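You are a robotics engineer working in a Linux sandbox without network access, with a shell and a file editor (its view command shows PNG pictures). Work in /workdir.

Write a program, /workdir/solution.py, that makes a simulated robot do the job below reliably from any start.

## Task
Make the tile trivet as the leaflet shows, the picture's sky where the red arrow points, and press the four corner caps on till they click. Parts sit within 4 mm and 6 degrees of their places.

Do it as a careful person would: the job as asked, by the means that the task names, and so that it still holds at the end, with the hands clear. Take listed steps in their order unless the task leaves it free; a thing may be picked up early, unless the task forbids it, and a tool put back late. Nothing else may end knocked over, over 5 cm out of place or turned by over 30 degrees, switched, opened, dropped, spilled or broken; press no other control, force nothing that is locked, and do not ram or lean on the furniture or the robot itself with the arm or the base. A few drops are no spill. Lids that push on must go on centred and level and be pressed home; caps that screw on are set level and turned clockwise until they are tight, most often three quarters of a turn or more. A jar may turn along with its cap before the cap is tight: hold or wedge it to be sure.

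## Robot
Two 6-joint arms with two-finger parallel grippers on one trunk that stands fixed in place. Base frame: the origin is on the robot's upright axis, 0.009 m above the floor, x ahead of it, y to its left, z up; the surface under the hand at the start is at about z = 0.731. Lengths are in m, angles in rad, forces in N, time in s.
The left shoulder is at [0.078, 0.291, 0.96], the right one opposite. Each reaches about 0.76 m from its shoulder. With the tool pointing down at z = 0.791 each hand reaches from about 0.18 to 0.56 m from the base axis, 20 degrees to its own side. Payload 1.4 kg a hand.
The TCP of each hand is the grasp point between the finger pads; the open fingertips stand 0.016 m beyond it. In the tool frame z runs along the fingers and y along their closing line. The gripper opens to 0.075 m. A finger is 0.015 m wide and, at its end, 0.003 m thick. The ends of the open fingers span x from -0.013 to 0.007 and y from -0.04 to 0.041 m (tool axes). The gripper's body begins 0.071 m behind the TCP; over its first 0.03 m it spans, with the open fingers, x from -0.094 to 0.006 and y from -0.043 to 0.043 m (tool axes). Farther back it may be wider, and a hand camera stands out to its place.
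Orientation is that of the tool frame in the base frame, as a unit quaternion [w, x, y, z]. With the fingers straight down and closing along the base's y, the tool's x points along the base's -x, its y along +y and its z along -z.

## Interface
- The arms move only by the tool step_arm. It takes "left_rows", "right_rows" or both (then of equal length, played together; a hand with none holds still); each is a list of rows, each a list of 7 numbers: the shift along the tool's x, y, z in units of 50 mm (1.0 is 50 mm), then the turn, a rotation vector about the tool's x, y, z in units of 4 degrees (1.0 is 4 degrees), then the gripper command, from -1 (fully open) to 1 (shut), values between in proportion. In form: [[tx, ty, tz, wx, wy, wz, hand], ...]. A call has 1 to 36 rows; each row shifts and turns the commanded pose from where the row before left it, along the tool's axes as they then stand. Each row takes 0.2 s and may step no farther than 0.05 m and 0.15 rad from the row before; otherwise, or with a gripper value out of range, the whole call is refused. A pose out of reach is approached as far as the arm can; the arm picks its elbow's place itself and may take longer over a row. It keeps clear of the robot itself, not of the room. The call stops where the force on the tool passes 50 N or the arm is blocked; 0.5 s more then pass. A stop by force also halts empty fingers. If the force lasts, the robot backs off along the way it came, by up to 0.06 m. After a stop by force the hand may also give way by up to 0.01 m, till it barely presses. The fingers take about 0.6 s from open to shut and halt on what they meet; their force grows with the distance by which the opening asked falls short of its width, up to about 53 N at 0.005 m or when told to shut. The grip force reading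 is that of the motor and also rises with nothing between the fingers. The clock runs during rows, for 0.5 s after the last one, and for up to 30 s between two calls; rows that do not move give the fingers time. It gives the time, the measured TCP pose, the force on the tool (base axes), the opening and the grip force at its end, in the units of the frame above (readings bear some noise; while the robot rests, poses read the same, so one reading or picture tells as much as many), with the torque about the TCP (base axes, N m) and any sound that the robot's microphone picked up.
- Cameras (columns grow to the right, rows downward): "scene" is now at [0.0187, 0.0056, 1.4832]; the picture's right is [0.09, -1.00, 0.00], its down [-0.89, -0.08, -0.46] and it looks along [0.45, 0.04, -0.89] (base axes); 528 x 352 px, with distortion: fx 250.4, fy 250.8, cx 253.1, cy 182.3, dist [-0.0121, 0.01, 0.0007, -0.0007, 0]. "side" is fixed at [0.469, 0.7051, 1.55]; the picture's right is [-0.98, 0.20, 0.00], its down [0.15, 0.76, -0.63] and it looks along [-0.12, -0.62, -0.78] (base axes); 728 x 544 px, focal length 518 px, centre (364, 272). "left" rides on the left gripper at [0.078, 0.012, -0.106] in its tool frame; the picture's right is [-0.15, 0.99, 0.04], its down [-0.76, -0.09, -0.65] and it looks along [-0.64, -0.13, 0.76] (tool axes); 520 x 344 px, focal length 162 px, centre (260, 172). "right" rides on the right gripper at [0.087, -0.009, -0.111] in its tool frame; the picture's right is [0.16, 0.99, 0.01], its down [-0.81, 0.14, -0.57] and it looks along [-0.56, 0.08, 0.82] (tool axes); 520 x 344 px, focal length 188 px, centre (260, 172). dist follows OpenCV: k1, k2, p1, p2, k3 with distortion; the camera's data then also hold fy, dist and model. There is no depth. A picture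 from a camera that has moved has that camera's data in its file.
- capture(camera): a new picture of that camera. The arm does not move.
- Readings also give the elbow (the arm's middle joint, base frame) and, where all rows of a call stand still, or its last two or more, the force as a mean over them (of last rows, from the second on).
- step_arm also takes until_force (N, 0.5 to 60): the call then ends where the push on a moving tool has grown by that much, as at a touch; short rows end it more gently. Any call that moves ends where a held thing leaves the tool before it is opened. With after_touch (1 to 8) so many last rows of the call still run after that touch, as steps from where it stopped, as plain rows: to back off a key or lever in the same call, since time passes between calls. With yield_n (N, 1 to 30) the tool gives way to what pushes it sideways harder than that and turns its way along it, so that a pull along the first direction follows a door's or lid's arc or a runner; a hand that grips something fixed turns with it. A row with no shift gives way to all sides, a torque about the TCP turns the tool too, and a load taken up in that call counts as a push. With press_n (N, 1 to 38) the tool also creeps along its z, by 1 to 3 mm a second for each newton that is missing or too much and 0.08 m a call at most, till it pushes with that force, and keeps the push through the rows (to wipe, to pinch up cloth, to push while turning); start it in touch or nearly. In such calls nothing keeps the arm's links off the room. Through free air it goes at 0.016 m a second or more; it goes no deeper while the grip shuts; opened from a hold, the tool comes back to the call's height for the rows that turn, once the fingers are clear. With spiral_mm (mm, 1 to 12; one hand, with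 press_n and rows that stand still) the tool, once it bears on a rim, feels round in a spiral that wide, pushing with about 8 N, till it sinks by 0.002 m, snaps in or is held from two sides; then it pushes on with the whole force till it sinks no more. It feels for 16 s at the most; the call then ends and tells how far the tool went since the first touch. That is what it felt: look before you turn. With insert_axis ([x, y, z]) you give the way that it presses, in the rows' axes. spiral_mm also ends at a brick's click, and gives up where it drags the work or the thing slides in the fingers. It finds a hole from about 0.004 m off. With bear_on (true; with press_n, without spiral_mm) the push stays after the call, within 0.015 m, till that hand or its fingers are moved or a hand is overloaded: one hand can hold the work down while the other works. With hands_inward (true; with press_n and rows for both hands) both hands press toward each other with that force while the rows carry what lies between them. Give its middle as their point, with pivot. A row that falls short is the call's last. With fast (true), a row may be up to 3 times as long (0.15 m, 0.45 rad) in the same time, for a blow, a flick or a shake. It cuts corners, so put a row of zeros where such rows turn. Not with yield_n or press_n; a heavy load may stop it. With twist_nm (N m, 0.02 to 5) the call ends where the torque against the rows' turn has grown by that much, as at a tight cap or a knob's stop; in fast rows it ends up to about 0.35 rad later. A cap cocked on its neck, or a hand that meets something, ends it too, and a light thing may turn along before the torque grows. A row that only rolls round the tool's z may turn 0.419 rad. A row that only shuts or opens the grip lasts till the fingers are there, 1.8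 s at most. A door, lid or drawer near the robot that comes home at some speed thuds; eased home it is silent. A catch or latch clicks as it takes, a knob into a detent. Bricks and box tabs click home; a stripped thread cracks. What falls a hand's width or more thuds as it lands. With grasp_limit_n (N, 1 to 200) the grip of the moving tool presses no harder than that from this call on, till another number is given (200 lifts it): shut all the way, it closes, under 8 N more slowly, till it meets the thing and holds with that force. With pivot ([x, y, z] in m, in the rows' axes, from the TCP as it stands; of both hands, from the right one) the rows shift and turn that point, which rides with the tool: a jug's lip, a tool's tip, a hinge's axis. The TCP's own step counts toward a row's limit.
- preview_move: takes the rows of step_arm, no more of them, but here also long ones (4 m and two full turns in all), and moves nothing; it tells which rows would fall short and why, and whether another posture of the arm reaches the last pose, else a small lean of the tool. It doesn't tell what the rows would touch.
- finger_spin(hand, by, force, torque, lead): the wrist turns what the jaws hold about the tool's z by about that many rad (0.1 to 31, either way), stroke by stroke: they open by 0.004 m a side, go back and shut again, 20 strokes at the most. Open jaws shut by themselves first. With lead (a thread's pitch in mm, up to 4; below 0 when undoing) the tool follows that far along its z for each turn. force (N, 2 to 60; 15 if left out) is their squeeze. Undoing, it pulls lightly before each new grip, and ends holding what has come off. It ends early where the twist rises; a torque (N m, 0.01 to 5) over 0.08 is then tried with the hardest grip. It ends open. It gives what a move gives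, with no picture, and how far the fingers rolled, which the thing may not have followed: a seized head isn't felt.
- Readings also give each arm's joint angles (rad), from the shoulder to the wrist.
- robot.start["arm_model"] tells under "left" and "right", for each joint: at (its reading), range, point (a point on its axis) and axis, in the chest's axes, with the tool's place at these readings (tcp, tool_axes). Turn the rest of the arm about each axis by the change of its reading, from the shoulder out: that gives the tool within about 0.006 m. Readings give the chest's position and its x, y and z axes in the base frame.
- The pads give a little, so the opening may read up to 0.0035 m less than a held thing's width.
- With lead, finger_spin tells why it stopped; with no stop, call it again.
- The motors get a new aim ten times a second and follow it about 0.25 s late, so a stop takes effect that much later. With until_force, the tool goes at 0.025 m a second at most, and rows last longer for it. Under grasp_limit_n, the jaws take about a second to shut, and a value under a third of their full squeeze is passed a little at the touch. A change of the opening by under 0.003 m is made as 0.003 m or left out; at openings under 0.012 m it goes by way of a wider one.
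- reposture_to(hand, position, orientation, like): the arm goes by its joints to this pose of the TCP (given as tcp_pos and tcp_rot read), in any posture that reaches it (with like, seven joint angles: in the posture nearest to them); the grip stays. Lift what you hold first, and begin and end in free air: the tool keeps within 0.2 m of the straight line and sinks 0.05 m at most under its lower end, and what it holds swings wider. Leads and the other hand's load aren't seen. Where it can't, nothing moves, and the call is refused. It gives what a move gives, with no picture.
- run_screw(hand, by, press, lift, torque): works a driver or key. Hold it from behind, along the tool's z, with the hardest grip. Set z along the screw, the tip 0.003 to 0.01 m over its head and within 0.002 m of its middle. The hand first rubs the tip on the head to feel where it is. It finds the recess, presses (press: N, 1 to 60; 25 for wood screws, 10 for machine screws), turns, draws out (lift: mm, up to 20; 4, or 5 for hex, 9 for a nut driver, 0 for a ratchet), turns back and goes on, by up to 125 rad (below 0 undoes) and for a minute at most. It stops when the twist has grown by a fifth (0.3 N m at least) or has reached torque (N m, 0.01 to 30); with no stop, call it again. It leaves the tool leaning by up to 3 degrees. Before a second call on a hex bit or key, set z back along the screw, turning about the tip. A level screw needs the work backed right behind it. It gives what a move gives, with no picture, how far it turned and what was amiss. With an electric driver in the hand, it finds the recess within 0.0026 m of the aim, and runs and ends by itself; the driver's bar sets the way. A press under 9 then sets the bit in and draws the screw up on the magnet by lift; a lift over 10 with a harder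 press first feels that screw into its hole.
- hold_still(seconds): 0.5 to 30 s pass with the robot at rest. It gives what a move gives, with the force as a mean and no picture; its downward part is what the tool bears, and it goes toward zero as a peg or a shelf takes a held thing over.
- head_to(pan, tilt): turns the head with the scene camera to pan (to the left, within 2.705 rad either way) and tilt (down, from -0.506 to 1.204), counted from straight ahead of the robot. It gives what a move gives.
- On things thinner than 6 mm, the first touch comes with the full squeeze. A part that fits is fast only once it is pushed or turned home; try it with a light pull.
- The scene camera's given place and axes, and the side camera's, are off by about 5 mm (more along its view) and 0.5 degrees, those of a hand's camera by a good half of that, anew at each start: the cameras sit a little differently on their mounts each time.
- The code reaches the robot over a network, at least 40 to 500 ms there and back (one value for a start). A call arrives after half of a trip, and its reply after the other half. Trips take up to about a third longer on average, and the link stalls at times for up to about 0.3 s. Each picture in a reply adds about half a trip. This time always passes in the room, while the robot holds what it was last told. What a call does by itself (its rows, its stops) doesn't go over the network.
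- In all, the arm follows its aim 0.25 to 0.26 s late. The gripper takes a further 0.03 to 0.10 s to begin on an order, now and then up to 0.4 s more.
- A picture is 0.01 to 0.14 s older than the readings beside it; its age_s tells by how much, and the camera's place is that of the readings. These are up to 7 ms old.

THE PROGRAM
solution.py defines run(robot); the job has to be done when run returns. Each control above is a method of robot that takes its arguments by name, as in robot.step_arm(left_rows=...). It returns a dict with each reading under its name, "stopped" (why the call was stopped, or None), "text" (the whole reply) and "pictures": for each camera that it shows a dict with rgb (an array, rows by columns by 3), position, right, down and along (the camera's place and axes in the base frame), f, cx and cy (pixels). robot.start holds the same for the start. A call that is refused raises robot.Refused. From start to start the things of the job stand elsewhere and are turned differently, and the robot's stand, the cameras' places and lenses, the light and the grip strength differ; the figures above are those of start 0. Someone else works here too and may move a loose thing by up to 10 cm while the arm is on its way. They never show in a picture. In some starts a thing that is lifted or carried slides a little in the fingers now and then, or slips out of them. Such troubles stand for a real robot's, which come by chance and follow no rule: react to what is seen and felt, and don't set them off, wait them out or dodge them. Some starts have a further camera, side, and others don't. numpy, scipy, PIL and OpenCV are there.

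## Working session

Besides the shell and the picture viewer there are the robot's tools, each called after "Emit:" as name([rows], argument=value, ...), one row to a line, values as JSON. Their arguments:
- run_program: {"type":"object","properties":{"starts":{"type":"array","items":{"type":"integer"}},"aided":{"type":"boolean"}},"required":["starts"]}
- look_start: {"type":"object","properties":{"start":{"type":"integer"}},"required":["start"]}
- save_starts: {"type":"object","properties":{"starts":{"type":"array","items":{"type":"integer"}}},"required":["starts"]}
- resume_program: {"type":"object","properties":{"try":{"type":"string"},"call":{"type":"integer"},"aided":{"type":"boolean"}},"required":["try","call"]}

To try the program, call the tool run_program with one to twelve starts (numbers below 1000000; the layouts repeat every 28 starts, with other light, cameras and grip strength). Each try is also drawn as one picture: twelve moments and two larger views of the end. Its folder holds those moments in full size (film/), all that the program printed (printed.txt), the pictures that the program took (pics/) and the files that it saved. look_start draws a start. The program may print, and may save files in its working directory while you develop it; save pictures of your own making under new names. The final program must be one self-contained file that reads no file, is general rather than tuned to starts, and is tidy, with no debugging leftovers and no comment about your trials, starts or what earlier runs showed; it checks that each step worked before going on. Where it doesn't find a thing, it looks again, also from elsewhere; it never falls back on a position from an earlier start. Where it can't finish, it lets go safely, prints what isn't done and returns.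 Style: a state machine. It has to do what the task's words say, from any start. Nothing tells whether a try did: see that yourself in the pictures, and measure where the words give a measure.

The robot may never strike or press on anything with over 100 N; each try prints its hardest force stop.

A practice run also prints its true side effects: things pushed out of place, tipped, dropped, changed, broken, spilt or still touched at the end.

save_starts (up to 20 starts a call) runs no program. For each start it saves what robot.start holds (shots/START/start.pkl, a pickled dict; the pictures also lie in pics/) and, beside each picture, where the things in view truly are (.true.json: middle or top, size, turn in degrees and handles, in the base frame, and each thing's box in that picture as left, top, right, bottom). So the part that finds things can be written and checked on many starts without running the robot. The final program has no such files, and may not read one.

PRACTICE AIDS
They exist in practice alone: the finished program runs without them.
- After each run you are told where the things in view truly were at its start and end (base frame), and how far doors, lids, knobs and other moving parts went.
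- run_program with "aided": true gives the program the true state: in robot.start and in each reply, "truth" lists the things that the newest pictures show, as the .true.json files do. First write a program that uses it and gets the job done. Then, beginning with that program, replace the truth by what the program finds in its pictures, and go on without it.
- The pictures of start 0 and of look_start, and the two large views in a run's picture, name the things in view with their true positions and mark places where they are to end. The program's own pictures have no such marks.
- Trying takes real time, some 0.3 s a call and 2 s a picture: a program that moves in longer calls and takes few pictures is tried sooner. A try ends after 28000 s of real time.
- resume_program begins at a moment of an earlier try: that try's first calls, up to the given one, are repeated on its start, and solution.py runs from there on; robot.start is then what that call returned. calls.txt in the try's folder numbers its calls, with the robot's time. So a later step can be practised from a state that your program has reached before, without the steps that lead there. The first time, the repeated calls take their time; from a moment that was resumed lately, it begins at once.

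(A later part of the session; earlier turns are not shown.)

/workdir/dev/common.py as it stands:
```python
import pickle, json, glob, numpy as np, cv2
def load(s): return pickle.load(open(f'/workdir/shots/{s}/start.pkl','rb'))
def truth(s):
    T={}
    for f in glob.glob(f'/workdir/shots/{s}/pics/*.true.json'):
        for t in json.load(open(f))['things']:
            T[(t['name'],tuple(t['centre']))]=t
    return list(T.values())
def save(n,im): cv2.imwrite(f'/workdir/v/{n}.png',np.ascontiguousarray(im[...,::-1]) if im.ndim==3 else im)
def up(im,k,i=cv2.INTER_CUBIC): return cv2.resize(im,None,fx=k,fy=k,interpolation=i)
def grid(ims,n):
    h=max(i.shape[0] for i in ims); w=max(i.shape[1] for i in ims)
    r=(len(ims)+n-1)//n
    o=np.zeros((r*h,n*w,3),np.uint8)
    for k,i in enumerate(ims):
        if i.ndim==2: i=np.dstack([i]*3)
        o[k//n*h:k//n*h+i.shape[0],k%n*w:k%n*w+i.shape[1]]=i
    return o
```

```bash
cd /workdir; mkdir -p exp; cat > exp/base.py <<'E'
import pickle, time
import numpy as np, cv2
from scipy.spatial.transform import Rotation
np.set_printoptions(precision=4,suppress=True,linewidth=200)
DOWN=np.diag([-1.,1.,-1.])
def rot(v): return cv2.Rodrigues(np.asarray(v,float))[0]
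def rvec(R): return Rotation.from_matrix(R).as_rotvec()
def rx(a): return rot([a,0,0])
def ry(a): return rot([0,a,0])
def rz(a): return rot([0,0,a])
def pose(R,p):
    T=np.eye(4); T[:3,:3]=R; T[:3,3]=p; return T
def inv(T): return pose(T[:3,:3].T,-T[:3,:3].T@T[:3,3])
def tool(p,yaw=0.,tilt=0.): return pose(rz(yaw)@ry(-tilt)@DOWN,p)
WR=np.array([-.044,0,-.1663])
BASE={'left':np.array([.06,.3,.96]),'right':np.array([.06,-.3,.96])}
L0,L1,L2,L3,BEND=.02,.264,.2522,.074,.2402
LO=np.array([-2.5,-1.53,.3,-1.53,-1.53,-2.05]); HI=np.array([2.5,2.05,3.05,1.53,1.53,2.05])
def fk(h,q):
    a=q[1]; b=a+q[2]-BEND; c=a+q[2]+q[3]
    W=BASE[h]+rz(q[0])@[L0+L1*np.sin(a)+L2*np.sin(b)+L3*np.sin(c),0,L1*np.cos(a)+L2*np.cos(b)+L3*np.cos(c)]
    R=rz(q[0])@ry(c-np.pi)@rx(q[4])@rz(q[5])@DOWN
    return pose(R,W-R@WR)
def ik(h,T,check=True):
    W=T[:3,3]+T[:3,:3]@WR-BASE[h]
    az=np.arctan2(W[1],W[0]); M=rz(-az)@T[:3,:3]@DOWN
    phi=np.arctan2(M[0,2],M[2,2]); a5=-np.arcsin(M[1,2]); a6=np.arctan2(M[1,0],M[1,1])
    r=np.hypot(W[0],W[1])-L0+L3*np.sin(phi); z=W[2]+L3*np.cos(phi)
    c=(r*r+z*z-L1*L1-L2*L2)/(2*L1*L2)
    if abs(c)>1: return None
    e=np.arccos(c); a=np.arctan2(r,z)-np.arctan2(L2*np.sin(e),L1+L2*c)
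    q=np.array([az,a,e+BEND,phi+np.pi-a-e-BEND,a5,a6])
    return q if not check or np.all((q>LO)&(q<HI)) else None
def campose(p): return pose(np.column_stack([p['right'],p['down'],p['along']]),p['position'])
class Arm:
    def __init__(s,robot,h):
        s.robot=robot; s.h=h; s.take(robot.start); s.cmd=s.T.copy(); s.grip=1-2*s.width/.075
    def take(s,r):
        s.r=r; h=s.h
        s.T=pose(Rotation.from_quat(r[h+'_tcp_rot'],scalar_first=True).as_matrix(),r[h+'_tcp_pos'])
        s.width=r[h+'_width']; s.F=np.array(r[h+'_contact_force'])
    def send(s,poses,**k):
        rows=[]
        for T in poses:
            D=inv(s.cmd)@T; s.cmd=T
            rows.append([float(x) for x in np.r_[D[:3,3]/.05,rvec(D[:3,:3])/np.radians(4),np.clip(s.grip,-1,1)]])
        for i in range(0,len(rows),36):
            s.take(s.robot.step_arm(**{s.h+'_rows':rows[i:i+36]},**k))
            if s.r['stopped']: print('STOP',s.r['stopped']); break
        return s.r
    def go(s,*Ts,step=.04):
        out=[]; A=s.cmd
        for T in Ts:
            q0=ik(s.h,A,False); q1=ik(s.h,T)
            n=1
            while True:
                P=[A]+[fk(s.h,q0+(q1-q0)*(i+1)/n) for i in range(n)]
                D=[inv(a)@b for a,b in zip(P,P[1:])]
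                if max(max(np.linalg.norm(d[:3,3])/step,np.linalg.norm(rvec(d[:3,:3]))/.13) for d in D)<1: break
                n+=1
            out+=P[1:]; A=T
        return s.send(out)
    def line(s,T,step=.02,still=0,**k):
        A=s.cmd; d=T[:3,3]-A[:3,3]; w=rvec(A[:3,:3].T@T[:3,:3])
        n=int(max(np.linalg.norm(d)/step,np.linalg.norm(w)/.1))+1
        return s.send([pose(A[:3,:3]@rot(w*(i+1)/n),A[:3,3]+d*(i+1)/n) for i in range(n)]+[T]*still,**k)
    def open(s,w,**k):
        s.grip=1-2*w/.075; return s.send([s.cmd],**k)
    def err(s): return np.r_[(s.T[:3,3]-s.cmd[:3,3])*1000,np.degrees(rvec(s.T[:3,:3]@s.cmd[:3,:3].T))].round(1)
    def snap(s,tag=''):
        r=s.robot.capture(camera=s.h)
        return dict(tag=tag,h=s.h,pic=r['pictures'][s.h],T=s.T.copy(),cmd=s.cmd.copy(),q=s.r[s.h+'_joint angles'],width=s.width,truth=r.get('truth'))
    def park(s):
        g=1 if s.h=='left' else -1
        s.go(tool(BASE[s.h]+[.12,g*.26,.03],g*1.1))
E
cat > exp/e1.py <<'E'
def run(robot):
    A={h:Arm(robot,h) for h in ('left','right')}
    b=[t for t in robot.start['truth'] if 'board' in t['name']][0]
    c=np.array(b['centre']); c[2]=b['foot_top_z'][0]+.012
    rng=np.random.default_rng(1); out=[]
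    for a in A.values(): a.park()
    sc=[]
    for pan,tilt in((0,1.0),(.5,1.0),(-.5,1.0),(0,1.2),(0,.7)):
        robot.head_to(pan=pan,tilt=tilt); sc.append(robot.capture(camera='scene')['pictures']['scene'])
    for h,a in A.items():
        n=0; az=np.arctan2(*(c-BASE[h])[1::-1])
        a.go(tool(BASE[h]+rz(az)@[.3,0,0],az))
        while n<36:
            T=tool(c+[rng.uniform(-.09,.06),rng.uniform(-.09,.09),rng.uniform(.07,.13)],az+rng.uniform(-1.7,1.7)*(n%2 or .4),rng.uniform(0,.65))
            q=ik(h,T)
            if q is None or q[2]<.5: continue
            q0=ik(h,a.cmd,False)
            if min(fk(h,q0+(q-q0)*u)[2,3] for u in np.linspace(0,1,10))<c[2]+.06: continue
            a.go(T); e=a.err(); a.send([T]); print(h,q.round(2),e,a.err()); out.append(a.snap()); n+=1
        a.go(tool(c+[-.05,0,.1],az,.4))
        for w in (.06,.05,.04,.03,.02,.01,0,.075):
            a.open(w); print(w,a.width); out.append(a.snap('w'))
        a.go(tool(BASE[h]+rz(az)@[.3,0,0],az)); a.park()
    pickle.dump(dict(snaps=out,scene=sc,truth=robot.start['truth']),open('d.pkl','wb'))
E
cat exp/base.py exp/e1.py > solution.py; cd dev; python3 -c "
from common import *
exec(open('../exp/base.py').read())
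d=load(3)
for h in ('left','right'):
    T=pose(Rotation.from_quat(d[h+'_tcp_rot'],scalar_first=True).as_matrix(),d[h+'_tcp_pos']); q=ik(h,T); print(q,d[h+'_joint angles'],abs(fk(h,q)-T).max())
T=tool([.5,0,.8],.5,.5);print(abs(fk('left',ik('left',T))-T).max())
"
```

```text
[-0.6148  0.4045  1.4623  1.2729 -0.0061  0.6108] [0.614, 0.403, 0.0, 1.463, 1.272, 1.566, 0.611] 2.220446049250313e-16
[ 0.5067  0.2243  1.4626  1.45    0.0043 -0.5087] [0.506, 0.223, 0.0, 1.463, 1.45, 1.566, 0.508] 4.440892098500626e-16
2.220446049250313e-16
```

Emit:
run_program(starts=[0,21,10], aided=true)

```text
start 0: the program ran to its end; ended at 310 s after 268 calls; force stops 0; side effects: none; picture: runs/004_start0/film.png
truly, at the start (base frame, m): trivet board middle [0.423, 0.098, 0.748], turned -85.0 degrees; short rail middle [0.273, 0.358, 0.737], turned -58.0 degrees; long rail middle [0.242, 0.01, 0.737], turned -75.0 degrees; short rail middle [0.389, -0.183, 0.737], turned -66.0 degrees; long rail middle [0.276, 0.066, 0.737], turned -75.0 degrees; sun tile middle [0.574, -0.411, 0.736], turned 89.0 degrees; cloud tile middle [0.481, -0.082, 0.736], turned -70.0 degrees; balloon tile middle [0.331, -0.251, 0.736], turned -4.0 degrees; birds tile middle [0.44, 0.265, 0.736], turned 141.0 degrees; peak tile middle [0.487, -0.222, 0.736], turned -78.0 degrees; ridge tile middle [0.558, 0.35, 0.736], turned 174.0 degrees; basket tile middle [0.233, 0.252, 0.736], turned -57.0 degrees; house tile middle [0.542, -0.28, 0.736], turned 170.0 degrees; swan tile middle [0.495, 0.388, 0.736], turned -90.0 degrees; boat tile middle [0.605, -0.133, 0.736], turned 106.0 degrees; fir tile middle [0.375, 0.299, 0.736], turned 11.0 degrees
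truly, at the end (base frame, m): trivet board middle [0.423, 0.098, 0.748], turned -85.0 degrees; short rail middle [0.273, 0.358, 0.737], turned -58.0 degrees; long rail middle [0.242, 0.01, 0.737], turned -75.0 degrees; short rail middle [0.389, -0.183, 0.737], turned -66.0 degrees; long rail middle [0.276, 0.066, 0.737], turned -75.0 degrees; sun tile middle [0.574, -0.411, 0.736], turned 89.0 degrees; cloud tile middle [0.481, -0.082, 0.736], turned -70.0 degrees; balloon tile middle [0.331, -0.251, 0.736], turned -4.0 degrees; birds tile middle [0.44, 0.265, 0.736], turned 141.0 degrees; peak tile middle [0.487, -0.222, 0.736], turned -78.0 degrees; ridge tile middle [0.558, 0.35, 0.736], turned 174.0 degrees; basket tile middle [0.233, 0.252, 0.736], turned -57.0 degrees; house tile middle [0.542, -0.28, 0.736], turned 170.0 degrees; swan tile middle [0.495, 0.388, 0.736], turned -90.0 degrees; boat tile middle [0.605, -0.133, 0.736], turned 106.0 degrees; fir tile middle [0.375, 0.299, 0.736], turned 11.0 degrees
.4]
right [ 0.91  0.98  0.89  0.99 -0.02 -0.08] [ 0.1 -0.8  1.8  0.2 -0.  -0. ] [ 0.2 -0.7  2.2  0.3  0.  -0. ]
right [ 0.89  1.11  0.63  1.16 -0.1  -0.39] [-1.1  1.9  1.3  0.4 -0.1  0.4] [-1.3  1.9  1.4  0.5 -0.1  0.4]
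right [ 0.82  0.76  1.18  1.23 -0.24 -1.68] [-1.2  1.2 -3.1  0.1  0.6  0.7] [-1.6 -0.3 -3.7 -0.2  0.6  0.3]
right [0.81 1.17 0.68 0.79 0.22 0.39] [ 0.5  1.2  3.4  0.3 -0.3 -0.2] [-0.6  1.1  0.3  0.1 -0.1 -0.2]
right [ 0.97  1.04  0.88  1.05 -0.27 -0.99] [ 0.6 -1.9 -3.9  0.1  0.5 -0.1] [ 0.3 -1.8 -4.3 -0.1  0.5  0. ]
right [ 0.88  0.81  1.25  0.61 -0.21 -0.39] [-0.9 -1.5 -2.5 -0.2 -0.1 -0.4] [-1.1 -1.5 -2.9 -0.2  0.  -0.4]
right [0.56 0.92 0.99 1.08 0.58 1.28] [-0.4  0.6  1.3 -0.  -0.  -0. ] [ 0.4 -0.   2.   0.  -0.2 -0.1]
right [0.73 0.78 1.32 0.63 0.01 0.01] [-1.2 -2.  -3.4 -0.2  0.5  0.1] [-1.1 -1.9 -3.  -0.1  0.7  0. ]
right [ 0.93  1.1   0.77  0.98 -0.2  -0.57] [0.8 0.6 2.9 0.3 0.2 0.3] [0.3 1.1 3.2 0.4 0.1 0.4]
right [0.74 0.53 1.63 0.46 0.18 0.3 ] [-0.1 -0.6 -2.7 -0.1  0.1 -0.3] [-0.3 -0.6 -3.  -0.2  0.1 -0.4]
right [ 0.87  0.85  1.14  0.94 -0.08 -0.37] [ 0.8 -1.5  2.3  0.5  0.2  0.1] [ 0.8 -1.4  2.6  0.6  0.1  0.1]
right [0.8  1.21 0.5  1.33 0.01 0.08] [-2.7 -2.3 -2.6 -0.5  0.1 -0. ] [-2.9 -2.5 -3.  -0.6  0.2 -0. ]
right [0.84 0.84 1.17 0.89 0.35 0.97] [ 2.3 -2.9 -3.5 -0.6  0.3 -0.5] [ 0.4 -1.7 -3.4 -0.5  0.3 -0.2]
right [ 0.99  0.77  1.3   0.69 -0.28 -0.61] [-0.8 -1.2 -3.4 -0.1  0.5  0.1] [-0.6 -1.3 -3.3 -0.1  0.6  0.2]
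right [0.64 1.   0.87 1.05 0.54 1.16] [-0.3  0.2  2.8  0.1 -0.3 -0.3] [ 0.1  0.5  3.1  0.2 -0.3 -0.2]
right [ 0.68  0.85  1.25  0.7  -0.03 -0.1 ] [-0.9 -2.1 -3.8 -0.2  0.7  0. ] [-0.9 -2.1 -3.7 -0.2  0.7  0. ]
right [0.95 1.01 0.97 0.66 0.04 0.08] [-0.5 -1.2  3.3  0.1 -0.1 -0.4] [-0.7 -0.7  3.8  0.3 -0.  -0.6]
right [0.78 0.98 1.   1.11 0.02 0.39] [-1.4  0.9 -3.4  0.4  0.5 -0.2] [-1.6  1.2 -2.9  0.4  0.5 -0.2]
right [ 0.8   1.08  0.68  1.34 -0.02 -0.45] [ 0.9 -0.5  1.4  0.3 -0.3  0.1] [ 1.  -0.5  1.5  0.4 -0.3  0.2]
right [ 0.86  0.69  1.41  0.6  -0.12 -0.25] [ 0.1 -1.2 -4.  -0.1  0.5 -0.2] [-0.1 -1.2 -4.4 -0.2  0.6 -0.2]
right [ 0.91  0.9   1.08  0.74 -0.16 -0.34] [-0.1 -2.   3.6  0.5 -0.   0.1] [ 0.1 -2.1  3.8  0.6 -0.2  0.1]
right [0.83 0.61 1.69 0.55 0.15 0.43] [-1.  -0.2 -1.8 -0.2  0.  -0.2] [-1.3 -0.7 -2.5 -0.2  0.2 -0.1]
right [ 0.94  1.11  0.64  1.25 -0.02 -0.12] [ 0.6  0.   1.   0.3  0.1 -0. ] [ 0.7  0.   1.5  0.4 -0.  -0. ]
0.06 0.06
0.05 0.0499
0.04 0.04
0.03 0.0299
0.02 0.02
0.01 0.0099
0 0.0
0.075 0.075

start 21: the program ran to its end; ended at 337 s after 268 calls; force stops 0; side effects: none; picture: runs/004_start21/film.png
truly, at the start (base frame, m): trivet board middle [0.463, 0.075, 0.76], turned -91.0 degrees; short rail middle [0.378, 0.373, 0.749], turned -93.0 degrees; long rail middle [0.25, 0.076, 0.749], turned -92.0 degrees; short rail middle [0.343, -0.194, 0.749], turned -95.0 degrees; long rail middle [0.294, -0.009, 0.749], turned -94.0 degrees; sun tile middle [0.42, -0.132, 0.747], turned 84.0 degrees; cloud tile middle [0.306, 0.275, 0.747], turned 152.0 degrees; balloon tile middle [0.571, -0.242, 0.747], turned -99.0 degrees; birds tile middle [0.645, 0.305, 0.747], turned 24.0 degrees; peak tile middle [0.546,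 0.353, 0.747], turned 96.0 degrees; ridge tile middle [0.588, -0.144, 0.747], turned -11.0 degrees; basket tile middle [0.519, -0.339, 0.747], turned -25.0 degrees; house tile middle [0.462, 0.299, 0.747], turned 100.0 degrees; swan tile middle [0.474, -0.232, 0.747], turned 6.0 degrees; boat tile middle [0.438, 0.368, 0.747], turned 88.0 degrees; fir tile middle [0.502, 0.44, 0.747], turned -78.0 degrees
truly, at the end (base frame, m): trivet board middle [0.463, 0.075, 0.76], turned -91.0 degrees; short rail middle [0.378, 0.373, 0.749], turned -93.0 degrees; long rail middle [0.25, 0.076, 0.749], turned -92.0 degrees; short rail middle [0.343, -0.194, 0.749], turned -95.0 degrees; long rail middle [0.294, -0.009, 0.749], turned -94.0 degrees; sun tile middle [0.42, -0.132, 0.747], turned 84.0 degrees; cloud tile middle [0.306, 0.275, 0.747], turned 152.0 degrees; balloon tile middle [0.571, -0.242, 0.747], turned -99.0 degrees; birds tile middle [0.645, 0.305, 0.747], turned 24.0 degrees; peak tile middle [0.546, 0.353, 0.747], turned 96.0 degrees; ridge tile middle [0.588, -0.144, 0.747], turned -11.0 degrees; basket tile middle [0.519, -0.339, 0.747], turned -25.0 degrees; house tile middle [0.462, 0.299, 0.747], turned 100.0 degrees; swan tile middle [0.474, -0.232, 0.747], turned 6.0 degrees; boat tile middle [0.438, 0.368, 0.747], turned 88.0 degrees; fir tile middle [0.502, 0.44, 0.747], turned -78.0 degrees
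.6]
right [ 0.83  1.02  0.8   1.05 -0.43 -0.99] [-0.  -0.   0.3  0.1 -0.   0.2] [-0.   0.2  0.6  0.1  0.1  0.2]
right [0.53 0.74 1.28 0.61 0.35 0.56] [ 0.  -0.1 -3.4 -0.4  0.4 -0.5] [ 0.  -0.1 -3.2 -0.4  0.4 -0.5]
right [ 0.66  0.84  1.17  0.72 -0.04 -0.1 ] [ 3.1 -1.3  3.1  0.5 -0.5 -0.1] [ 2.2 -0.   3.   0.4 -0.4 -0.2]
right [ 0.84  1.12  0.69  0.99 -0.1  -0.27] [ 0.5  0.5  2.6  0.4 -0.1  0. ] [ 0.4  0.7  3.1  0.5 -0.2  0. ]
right [0.61 0.64 1.41 0.7  0.37 0.71] [ 1.2 -0.6 -2.2 -0.4  0.1 -0.2] [ 1.2 -0.8 -2.5 -0.5  0.2 -0.2]
right [ 0.78  0.89  1.03  1.   -0.04 -0.16] [ 1.5 -0.6  1.5  0.3 -0.2 -0.1] [ 1.5 -0.5  1.8  0.3 -0.3  0.1]
right [0.75 0.88 1.06 0.97 0.35 0.98] [ 1.3 -0.9 -1.3 -0.5 -0.1 -0.3] [ 1.2 -0.8 -0.9 -0.3  0.  -0.3]
right [ 0.9   0.79  1.23  0.74 -0.28 -0.6 ] [ 1.8 -1.3 -3.2 -0.2  0.3 -0.1] [ 1.8 -1.4 -3.2 -0.2  0.3 -0.1]
right [0.56 1.13 0.59 1.2  0.54 1.15] [ 1.5 -0.2  2.9 -0.1 -0.3 -0.6] [ 1.7 -0.4  3.1 -0.1 -0.4 -0.7]
right [ 0.59  0.92  1.07  0.8  -0.03 -0.1 ] [ 0.4 -1.5 -3.4 -0.3  0.3 -0.2] [ 0.3 -1.5 -3.5 -0.3  0.4 -0. ]
right [0.87 1.04 0.88 0.72 0.04 0.08] [ 2.1 -0.8  2.8 -0.  -0.2 -0.6] [ 1.5  0.1  3.5  0.  -0.2 -0.5]
right [0.68 1.07 0.79 1.23 0.02 0.4 ] [ 0.5  0.8 -0.8  0.1  0.1 -0.2] [ 0.6  0.6 -0.1 -0.   0.  -0.3]
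right [ 0.79  0.77  1.23  0.78 -0.27 -0.6 ] [ 2.  -0.9 -3.1 -0.3  0.8 -0.1] [ 2.  -0.9 -3.3 -0.3  0.8 -0.1]
right [ 0.81  0.93  1.    0.78 -0.08 -0.16] [ 2.5 -1.1  2.3  0.1 -0.1 -0.5] [ 3.2 -1.   3.2  0.1 -0.2 -0.6]
right [0.71 0.69 1.48 0.83 0.31 1.15] [ 1.9  0.3 -1.9 -0.2  0.1 -0.3] [ 1.3 -0.1 -2.6 -0.3  0.  -0. ]
right [ 0.87  0.94  1.05  0.55 -0.07 -0.1 ] [ 1.6 -2.2  1.4 -0.1 -0.1 -0.2] [ 1.6 -2.3  1.8 -0.  -0.  -0.1]
right [0.74 0.77 1.18 1.19 0.15 1.54] [ 2.3  0.8 -3.6 -0.1 -0.  -0.5] [ 2.2  0.7 -3.7 -0.3 -0.1 -0.6]
right [0.8  0.88 1.15 0.87 0.04 0.15] [ 1.7 -2.2  2.2  0.3  0.3 -0.1] [ 1.7 -2.3  2.   0.2  0.4 -0.1]
right [0.72 0.56 1.72 0.35 0.2  0.35] [ 2.9  0.6 -1.  -0.2  0.3 -0.5] [ 2.8  0.4 -1.3 -0.2  0.3 -0.5]
right [ 0.86  0.9   1.04  0.84 -0.07 -0.17] [ 2.5 -0.7  2.1  0.3  0.1  0.1] [ 3.4 -0.5  2.5  0.3 -0.1 -0.3]
right [0.59 0.73 1.36 0.81 0.53 1.11] [ 0.8 -0.7 -3.  -0.2  0.4 -0.2] [ 0.7 -0.5 -2.8 -0.2  0.4 -0.2]
right [ 0.8   0.84  1.17  0.56 -0.08 -0.12] [ 1.4 -2.5  2.  -0.1  0.2 -0.1] [ 1.5 -2.6  1.9 -0.1  0.2 -0.1]
right [ 0.74  0.92  1.13  0.51 -0.31 -0.44] [ 0.  -0.6  2.3 -0.2  0.   0.4] [-0.1 -0.4  2.7 -0.2  0.   0.5]
0.06 0.06
0.05 0.05
0.04 0.04
0.03 0.03
0.02 0.02
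0.01 0.01
0 0.0
0.075 0.075

start 10: the program ran to its end; ended at 275 s after 268 calls; force stops 0; side effects: none; picture: runs/004_start10/film.png
truly, at the start (base frame, m): trivet board middle [0.45, -0.06, 0.757], turned -82.0 degrees; short rail middle [0.347, 0.275, 0.746], turned 110.0 degrees; long rail middle [0.281, -0.036, 0.746], turned -84.0 degrees; short rail middle [0.331, -0.101, 0.746], turned 99.0 degrees; long rail middle [0.354, -0.459, 0.746], turned 94.0 degrees; sun tile middle [0.28, 0.173, 0.744], turned 17.0 degrees; cloud tile middle [0.563, 0.16, 0.744], turned 113.0 degrees; balloon tile middle [0.595, -0.203, 0.744], turned 130.0 degrees; birds tile middle [0.494, 0.15, 0.744], turned 7.0 degrees; peak tile middle [0.438, -0.249, 0.744], turned -93.0 degrees; ridge tile middle [0.428, -0.338, 0.744], turned 94.0 degrees; basket tile middle [0.287, -0.409, 0.744], turned -15.0 degrees; house tile middle [0.541, -0.401, 0.744], turned 113.0 degrees; swan tile middle [0.576, -0.539, 0.744], turned 151.0 degrees; boat tile middle [0.364, 0.108, 0.744], turned -104.0 degrees; fir tile middle [0.447, 0.288, 0.744], turned 107.0 degrees
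truly, at the end (base frame, m): trivet board middle [0.45, -0.06, 0.757], turned -82.0 degrees; short rail middle [0.347, 0.275, 0.746], turned 110.0 degrees; long rail middle [0.281, -0.036, 0.746], turned -84.0 degrees; short rail middle [0.331, -0.101, 0.746], turned 99.0 degrees; long rail middle [0.354, -0.459, 0.746], turned 94.0 degrees; sun tile middle [0.28, 0.173, 0.744], turned 17.0 degrees; cloud tile middle [0.563, 0.16, 0.744], turned 113.0 degrees; balloon tile middle [0.595, -0.203, 0.744], turned 130.0 degrees; birds tile middle [0.494, 0.15, 0.744], turned 7.0 degrees; peak tile middle [0.438, -0.249, 0.744], turned -93.0 degrees; ridge tile middle [0.428, -0.338, 0.744], turned 94.0 degrees; basket tile middle [0.287, -0.409, 0.744], turned -15.0 degrees; house tile middle [0.541, -0.401, 0.744], turned 113.0 degrees; swan tile middle [0.576, -0.539, 0.744], turned 151.0 degrees; boat tile middle [0.364, 0.108, 0.744], turned -104.0 degrees; fir tile middle [0.447, 0.288, 0.744], turned 107.0 degrees
.3 -0.2]
right [0.78 0.9  0.95 1.27 0.13 1.4 ] [-0.5  0.6  4.7  0.4 -0.1 -0.2] [-0.2  0.6  5.1  0.7 -0.1 -0.2]
right [ 0.51  0.8   1.18  1.1  -0.02 -0.3 ] [-1.   2.  -1.4 -0.   0.5  0.4] [-1.7  2.  -1.9 -0.   0.5  0.5]
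right [0.62 0.8  1.22 1.12 0.26 1.59] [ 0.3 -0.8  0.2 -0.4 -0.1 -0.1] [ 0.2 -0.4  0.5 -0.3 -0.2 -0.2]
right [ 0.7   0.79  1.23  0.95 -0.08 -0.45] [-0.3 -1.  -3.   0.   0.3  0.3] [-0.7 -1.4 -3.  -0.1  0.4  0. ]
right [ 0.68  1.06  0.71  1.06 -0.35 -0.83] [-0.8  2.9  2.   0.2 -0.4  0.6] [-0.6  2.7  2.4  0.3 -0.4  0.6]
right [ 0.56  0.5   1.69  0.72 -0.03 -0.14] [-0.9  2.6 -3.3 -0.  -0.2 -0.1] [-1.   1.2 -3.8 -0.2 -0.1 -0.1]
right [ 0.32  0.95  0.91  1.27 -0.06 -1.33] [-1.3  1.3  2.3  0.4 -0.3  0.2] [-1.5  1.2  2.   0.4 -0.3  0.3]
right [0.8  1.06 0.69 1.37 0.01 0.25] [-0.1 -0.7  0.5 -0.  -0.  -0.1] [-0.3 -0.9  0.1 -0.  -0.  -0.1]
right [0.53 0.81 1.2  0.98 0.13 0.72] [-1.2 -0.1 -0.9 -0.4  0.2 -0.3] [-1.5  0.1 -1.  -0.4  0.2 -0.3]
right [0.49 0.75 1.32 0.97 0.01 0.11] [-1.6  3.  -2.6 -0.2  0.1  0.4] [-1.1  1.5 -2.9 -0.1  0.2  0.2]
right [0.53 0.5  1.72 0.7  0.36 1.01] [ 0.1 -1.4 -0.7 -0.3  0.1 -0.5] [ 0.1 -1.6 -0.9 -0.5  0.1 -0.6]
right [ 0.67  0.91  1.08  0.95 -0.16 -0.64] [ 1.   0.4  2.4  0.4 -0.   0.1] [ 1.1  0.4  2.4  0.5 -0.   0.1]
right [ 0.75  0.56  1.6   0.92 -0.46 -1.44] [-1.  -0.7 -1.2 -0.   0.2  0.1] [-0.9 -0.8 -1.4 -0.   0.2 -0. ]
right [0.55 0.76 1.17 1.08 0.07 0.48] [-0.4  1.2  1.8 -0.3 -0.3 -0.1] [-0.3  1.2  2.1 -0.3 -0.3 -0.1]
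right [0.78 0.78 1.32 0.88 0.12 0.63] [ 1.9 -1.4  4.2 -0.2 -0.5 -0.2] [ 1.6 -1.3  4.  -0.2 -0.5 -0.3]
right [ 0.57  0.74  1.21  1.11 -0.07 -0.7 ] [-2.5  1.4 -3.1 -0.1  0.3  0.5] [-3.   1.6 -3.3 -0.1  0.4  0.5]
right [0.53 0.84 1.18 1.13 0.17 1.6 ] [-0.6  0.8  2.6  0.  -0.3  0.1] [-0.9  0.8  2.3  0.  -0.3 -0. ]
right [0.66 0.77 1.23 0.67 0.08 0.16] [-0.2 -2.  -4.6 -0.3  0.6  0.4] [-0.2 -2.1 -4.8 -0.3  0.6  0.5]
right [0.33 0.69 1.4  0.85 0.54 1.19] [-1.4  3.1 -1.4 -0.4 -0.  -0. ] [-1.6  3.1 -1.9 -0.5  0.1 -0.1]
right [ 0.63  1.11  0.72  1.02 -0.07 -0.23] [-0.1  0.2  3.9  0.2 -0.2  0.1] [-0.2  0.3  4.2  0.2 -0.2  0.1]
right [ 0.45  0.97  0.95  1.22 -0.19 -1.53] [-1.5  2.2 -1.8 -0.   0.2  0.4] [-1.5  2.5 -2.   0.1  0.2  0.5]
right [ 0.35  0.62  1.61  0.57 -0.02 -0.06] [-0.8  0.7 -1.8 -0.4  0.4 -0.1] [-0.9  0.7 -2.1 -0.5  0.4 -0.3]
right [0.71 0.59 1.69 0.36 0.02 0.04] [ 2.  -0.5 -0.  -0.5  0.4 -0.6] [ 2.1 -0.6  0.2 -0.5  0.3 -0.6]
0.06 0.06
0.05 0.05
0.04 0.04
0.03 0.03
0.02 0.02
0.01 0.01
0 0.0
0.075 0.0748
```

```bash
cd /workdir; ls runs; head -50 runs/*_start21/printed.txt
```

```text
003_start0
004_start0
004_start10
004_start21
left [-0.34  0.64  1.56  0.76  0.09  0.44] [-0.7 -1.5  1.8  0.2  0.  -0.5] [-0.8 -1.6  2.   0.   0.  -0.4]
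left [-0.41  0.78  1.27  1.08  0.    0.07] [ 0.6  0.9  1.4  0.1 -0.4  0.3] [ 1.   1.2  1.6  0.2 -0.5  0.4]
left [-0.47  0.89  1.07  0.99  0.07  0.34] [ 1.3  0.6  1.9 -0.1  0.2  0.1] [ 1.4  0.5  1.  -0.3  0.2  0.1]
left [-0.68  0.92  1.    1.11 -0.13 -0.83] [ 0.8  1.6  1.8  0.1 -0.3  0.3] [ 0.8  1.7  1.5  0.  -0.2  0.4]
left [-0.64  0.68  1.49  0.51  0.43  0.68] [-1.2 -0.7 -2.9  0.   0.5 -0.6] [-1.  -0.2 -3.1  0.2  0.5 -0.5]
left [-0.35  0.76  1.37  0.83 -0.61 -1.26] [ 0.4  0.3  0.5  0.3 -0.2  0.1] [ 0.3  0.2  0.6  0.3 -0.2  0.1]
left [-0.67  0.73  1.3   0.76  0.2   0.5 ] [-0.9  2.1 -4.5  0.2  0.4  0. ] [-0.9  2.1 -4.8  0.2  0.5  0. ]
left [-0.28  0.54  1.64  0.66 -0.47 -0.97] [-0.6  0.2 -2.5  0.4  0.4  0.2] [-0.5  0.7 -2.9  0.4  0.5  0.4]
left [-0.47  0.47  1.72  0.47 -0.25 -0.46] [-0.1 -0.4 -2.6 -0.   0.3  0. ] [-0.5 -0.4 -3.1 -0.1  0.4 -0. ]
left [-0.36  0.82  1.23  1.01  0.1   0.87] [ 0.2 -0.4  1.6 -0.3 -0.4 -0.4] [-0.5 -0.5  0.9 -0.2 -0.  -0.4]
left [-0.47  0.31  1.88  0.68  0.14  0.45] [ 0.9 -0.8 -1.7 -0.1  0.3  0.2] [ 0.8 -0.8 -1.8 -0.1  0.4  0.2]
left [-0.81  0.67  1.42  0.76  0.47  0.98] [-0.9  0.1  1.1 -0.1  0.3  0. ] [-1.1 -0.2  1.3 -0.1  0.3 -0.1]
left [-0.74  0.45  1.81  0.35  0.36  0.55] [ 0.  -1.2 -1.9  0.4  0.1  0.2] [ 0.3 -0.5 -2.   0.3  0.1  0.3]
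left [-0.59  0.39  1.77  0.6  -0.07 -0.17] [-0.6  0.6 -4.1  0.3 -0.   0.3] [-0.6  0.9 -4.1  0.3  0.1  0.4]
left [-0.63  0.17  2.11  0.36  0.29  0.49] [ 0.7  1.  -1.  -0.1  0.3 -0. ] [ 0.1  0.9 -1.8 -0.   0.3 -0.1]
left [-0.5   0.73  1.29  0.8  -0.44 -0.92] [-0.4  0.3  0.4 -0.2 -0.1  0.3] [-0.5  0.1  0.6  0.  -0.2  0.4]
left [-0.48  0.45  1.86  0.63 -0.04 -0.19] [-0.5 -1.1 -2.8  0.1  0.3 -0.5] [-0.6 -1.4 -2.7 -0.   0.4 -0.5]
left [-0.63  1.07  0.72  1.35 -0.17 -1.56] [ 0.9  2.6  1.   0.1 -0.1  0.3] [ 0.9  2.1  1.4  0.1 -0.3  0.3]
left [-0.67  0.61  1.54  0.53 -0.   -0.01] [ 0.2  0.6 -2.6  0.   0.4 -0.1] [-0.3  0.9 -3.1  0.   0.7 -0.2]
left [-0.57  0.56  1.56  0.55  0.25  0.45] [-1.1 -1.3 -3.2  0.1  0.5 -0.5] [-1.1 -1.3 -3.  -0.   0.4 -0.5]
left [-0.51  0.7   1.45  0.87  0.1   0.67] [ 0.  -1.   0.6 -0.  -0.1 -0.3] [ 0.4  0.   1.  -0.  -0.3 -0.2]
left [-0.78  0.72  1.4   0.83  0.41  1.12] [-0.5 -0.6  1.4 -0.2  0.3 -0.2] [-1.3 -1.4  1.5 -0.2  0.2 -0.3]
left [-0.65  0.53  1.67  0.66  0.1   0.35] [-0.4  0.6 -2.1  0.2  0.1  0.1] [-0.5  0.7 -2.4  0.3  0.2  0.2]
left [-0.38  0.59  1.49  0.81 -0.16 -0.57] [-0.1  0.9  1.1  0.1 -0.2  0.2] [-0.1  0.8  1.4  0.  -0.3  0.2]
left [-0.68  0.86  1.16  0.92 -0.03 -0.12] [ 0.2  0.7  0.8 -0.2  0.1 -0. ] [-0.7 -0.6  1.6 -0.3  0.1 -0.3]
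left [-0.62  0.45  1.68  0.74  0.44  0.98] [-1.2 -0.4 -2.2  0.3  0.6 -0.4] [-1.4 -0.6 -2.5  0.2  0.6 -0.5]
left [-0.46  0.71  1.27  0.85  0.07  0.2 ] [-0.9  0.6  1.  -0.1 -0.5 -0.1] [-0.8  0.7  0.9 -0.2 -0.5  0.1]
left [-0.58  0.53  1.72  0.76 -0.3  -1.16] [ 0.3  0.8 -2.5  0.3  0.2  0.5] [ 0.3  1.  -2.6  0.4  0.2  0.6]
left [-0.56  0.69  1.48  0.45 -0.16 -0.27] [-2.1 -0.4  1.1 -0.2 -0.  -0.5] [-2.1 -0.4  1.1 -0.3  0.  -0.7]
left [-0.38  0.43  1.77  0.64  0.17  0.5 ] [-0.5 -1.8 -1.8 -0.1  0.2 -0.3] [-0.4 -0.7 -2.3 -0.   0.2 -0.3]
left [-0.54  0.33  1.94  0.27 -0.22 -0.3 ] [ 1.2  1.9 -2.2  0.3  0.2  0.5] [ 1.3  2.1 -2.1  0.3  0.2  0.5]
left [-0.53  0.91  0.97  1.03 -0.09 -0.37] [-1.9 -1.5  0.2 -0.3  0.  -0.2] [-1.9 -1.6  0.4 -0.3  0.  -0.1]
left [-0.66  1.02  0.79  1.2   0.13  0.78] [ 0.7  0.2  0.9 -0.2 -0.2  0.1] [ 0.8  0.2  1.1 -0.2 -0.2  0.1]
left [-0.42  1.02  0.88  1.24  0.01  1.29] [-0.9  1.4 -2.7  0.1  0.  -0.2] [-1.4  1.6 -3.   0.2  0.1 -0.2]
left [-0.38  0.38  1.97  0.43  0.13  0.32] [-0.3 -1.1 -1.4 -0.2  0.3  0.1] [-0.4 -0.4 -1.9 -0.1  0.3 -0. ]
left [-0.38  1.09  0.7   1.34  0.01  0.75] [-0.6  0.5  1.9  0.2 -0.4 -0.1] [-0.2  0.4  2.3  0.3 -0.5 -0.2]
0.06 0.06
0.05 0.05
0.04 0.04
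0.03 0.03
0.02 0.02
0.01 0.01
0 0.0
0.075 0.075
right [0.71 0.74 1.3  0.55 0.1  0.15] [-1.9 -0.9  1.7 -0.2  0.1 -0.1] [-1.9 -0.9  2.1 -0.3  0.1 -0.2]
right [0.6  0.85 1.19 0.82 0.25 0.71] [ 1.2 -0.2  2.8  0.2 -0.3 -0.6] [ 1.4  0.1  2.7  0.2 -0.2 -0.2]
right [0.77 0.69 1.49 0.43 0.33 0.51] [ 2.1 -0.4 -1.2 -0.3  0.  -0.3] [ 1.8 -0.3 -1.6 -0.3  0.  -0.3]
right [0.82 0.95 1.02 1.01 0.04 0.26] [ 3.2 -1.   2.7  0.3 -0.  -0.1] [ 2.4 -0.   2.2  0.4  0.   0.1]
right [0.74 0.73 1.44 0.56 0.13 0.31] [ 2.2 -0.2 -1.2 -0.2  0.1 -0.4] [ 1.7 -0.6 -2.3 -0.4  0.1 -0.4]
right [0.66 1.15 0.56 1.35 0.07 0.72] [ 1.   1.1  1.3  0.4 -0.  -0.2] [ 1.1  1.5  1.8  0.4 -0.2 -0.2]
```

```bash
cd /workdir/dev; du -sh ../runs; df -h /workdir | tail -1; python3 -c "
from common import *
d=pickle.load(open('../runs/004_start21/d.pkl','rb'))
S=d['snaps']
save('a',grid([S[i]['pic']['rgb'] for i in (0,1,3,5,9,17,36,40,42,45,50,84)],4))
save('b',grid([up(p['rgb'],2) for p in d['scene'][:4]],2))
"
```

```text
239M	../runs
/dev/vda        252G  1.8G   80G   3% /
```

View /workdir/v/a.png

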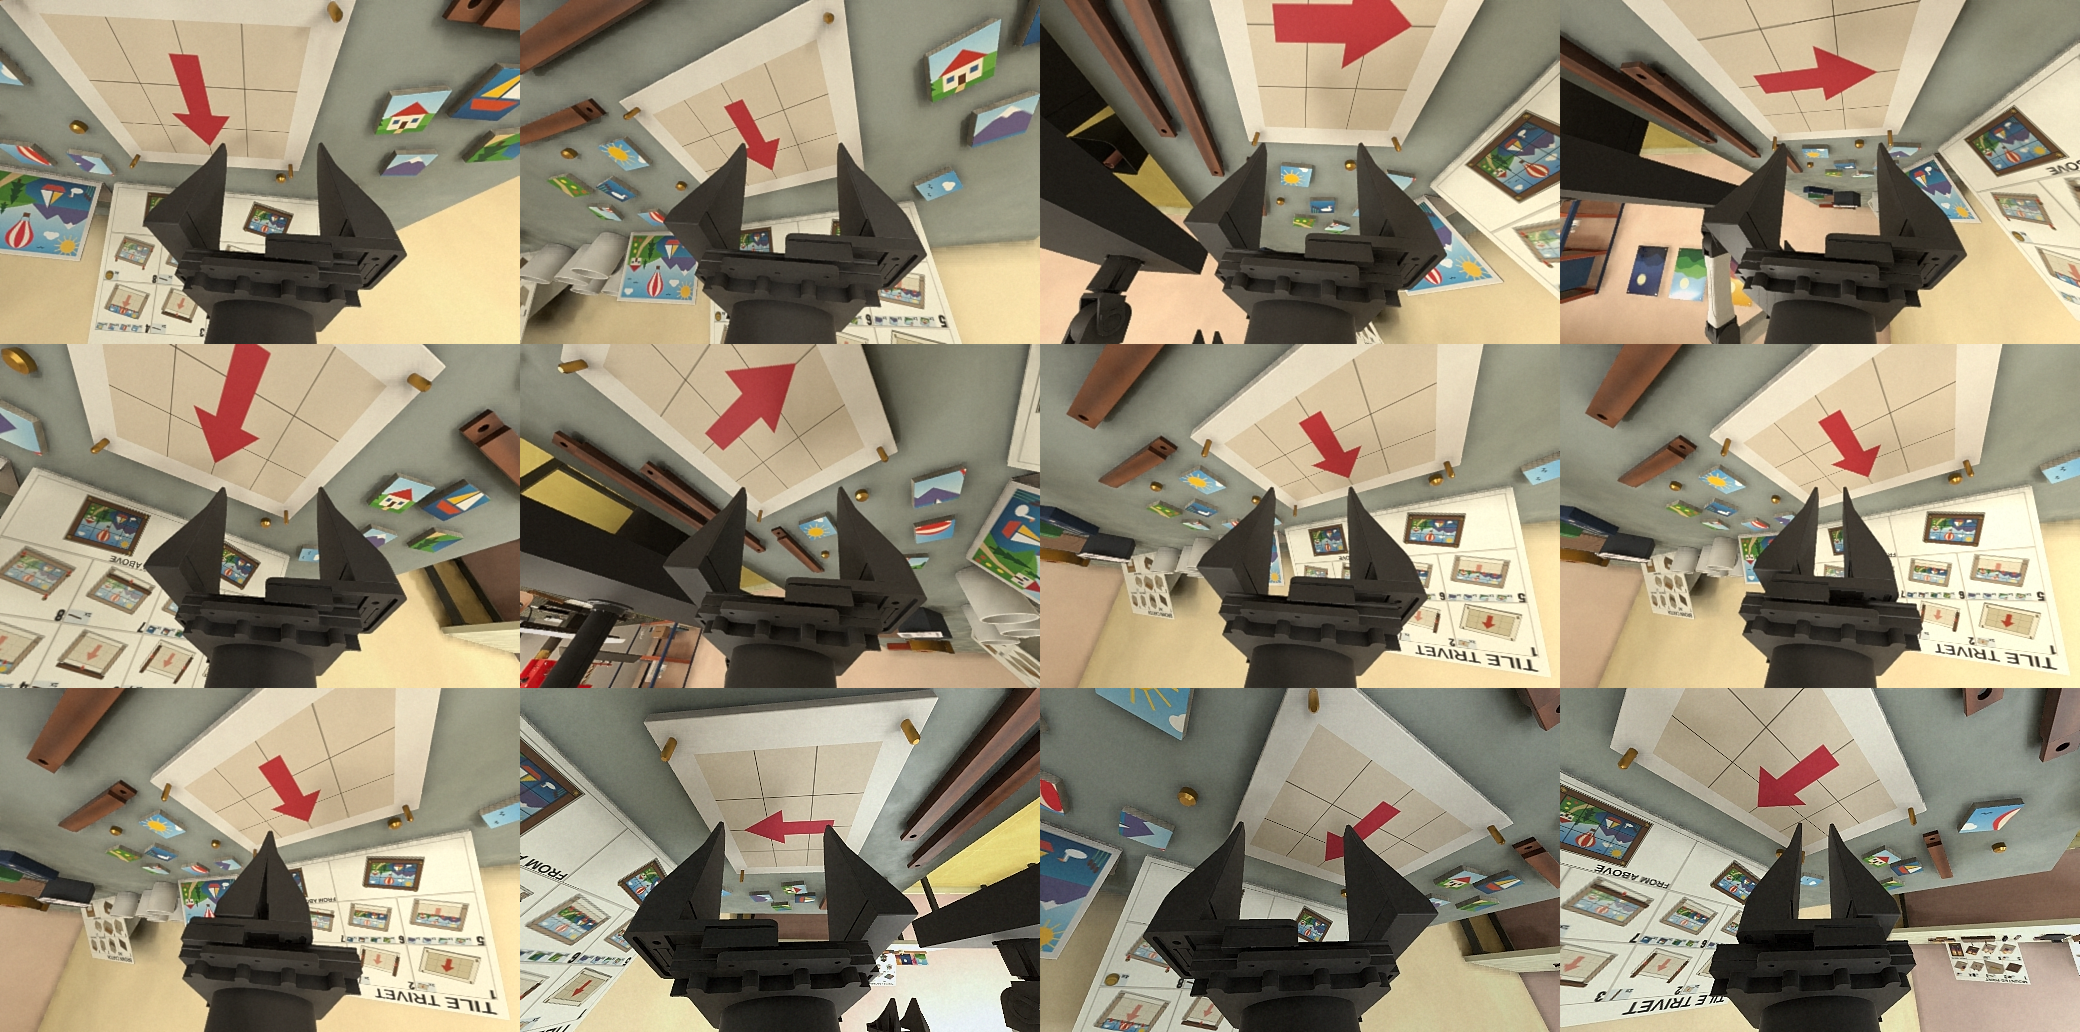

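View /workdir/v/b.png

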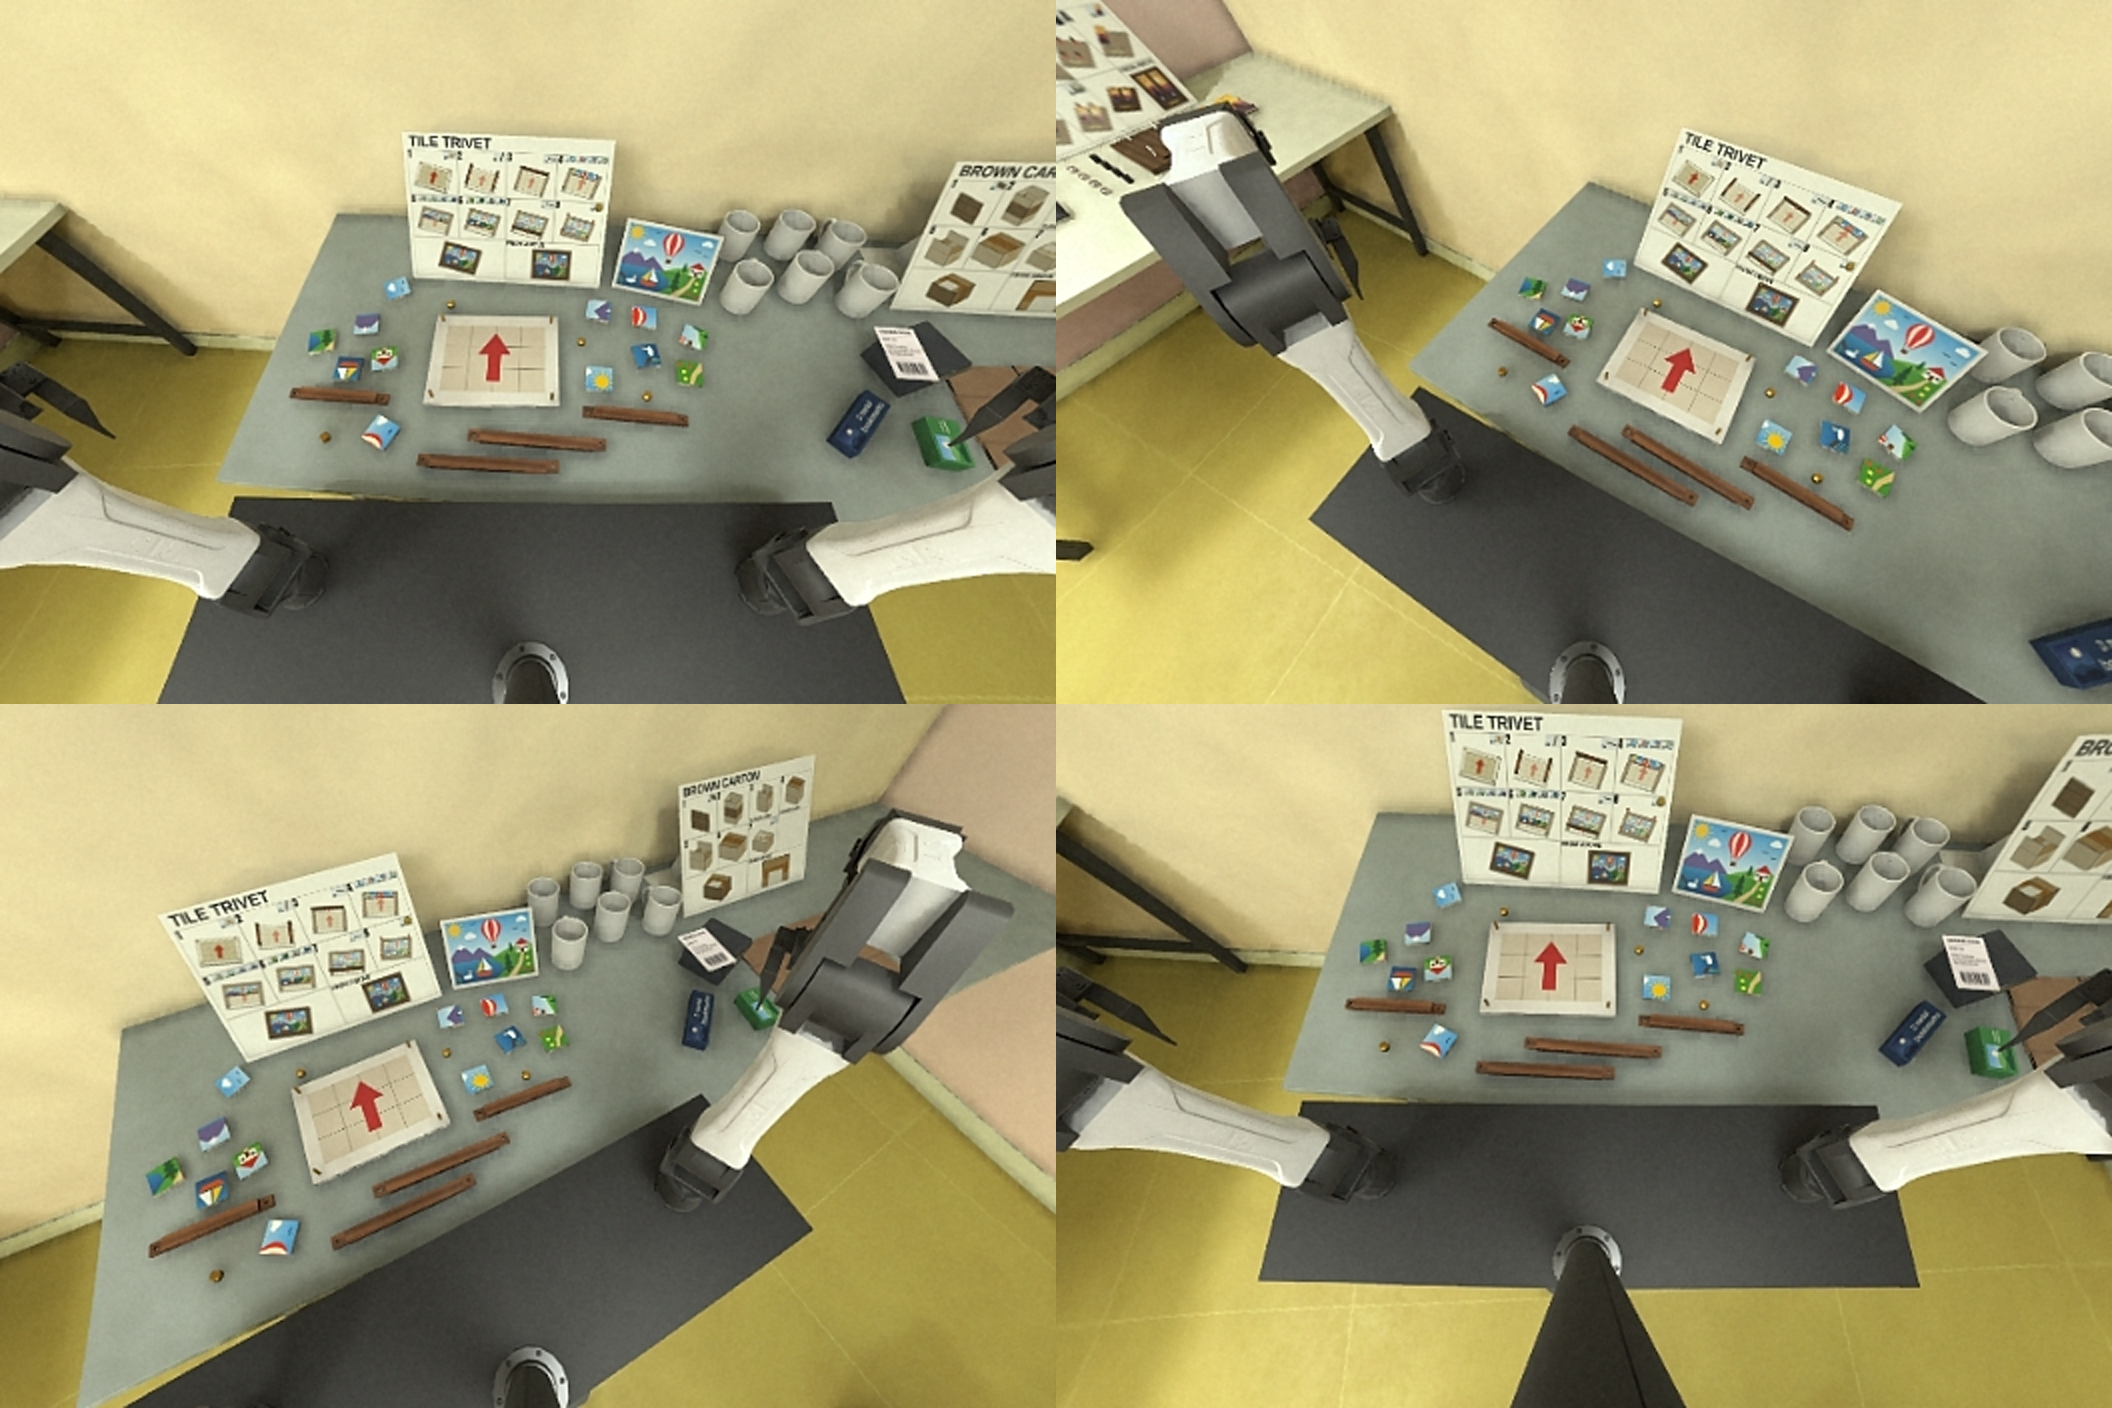

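```bash
cd /workdir/dev; python3 -c "
from common import *
d=pickle.load(open('../runs/004_start21/d.pkl','rb'))
S=d['snaps']
im=S[45]['pic']['rgb']
save('a',up(im[0:200,110:430],4))
"
```

```text
(no output)
```

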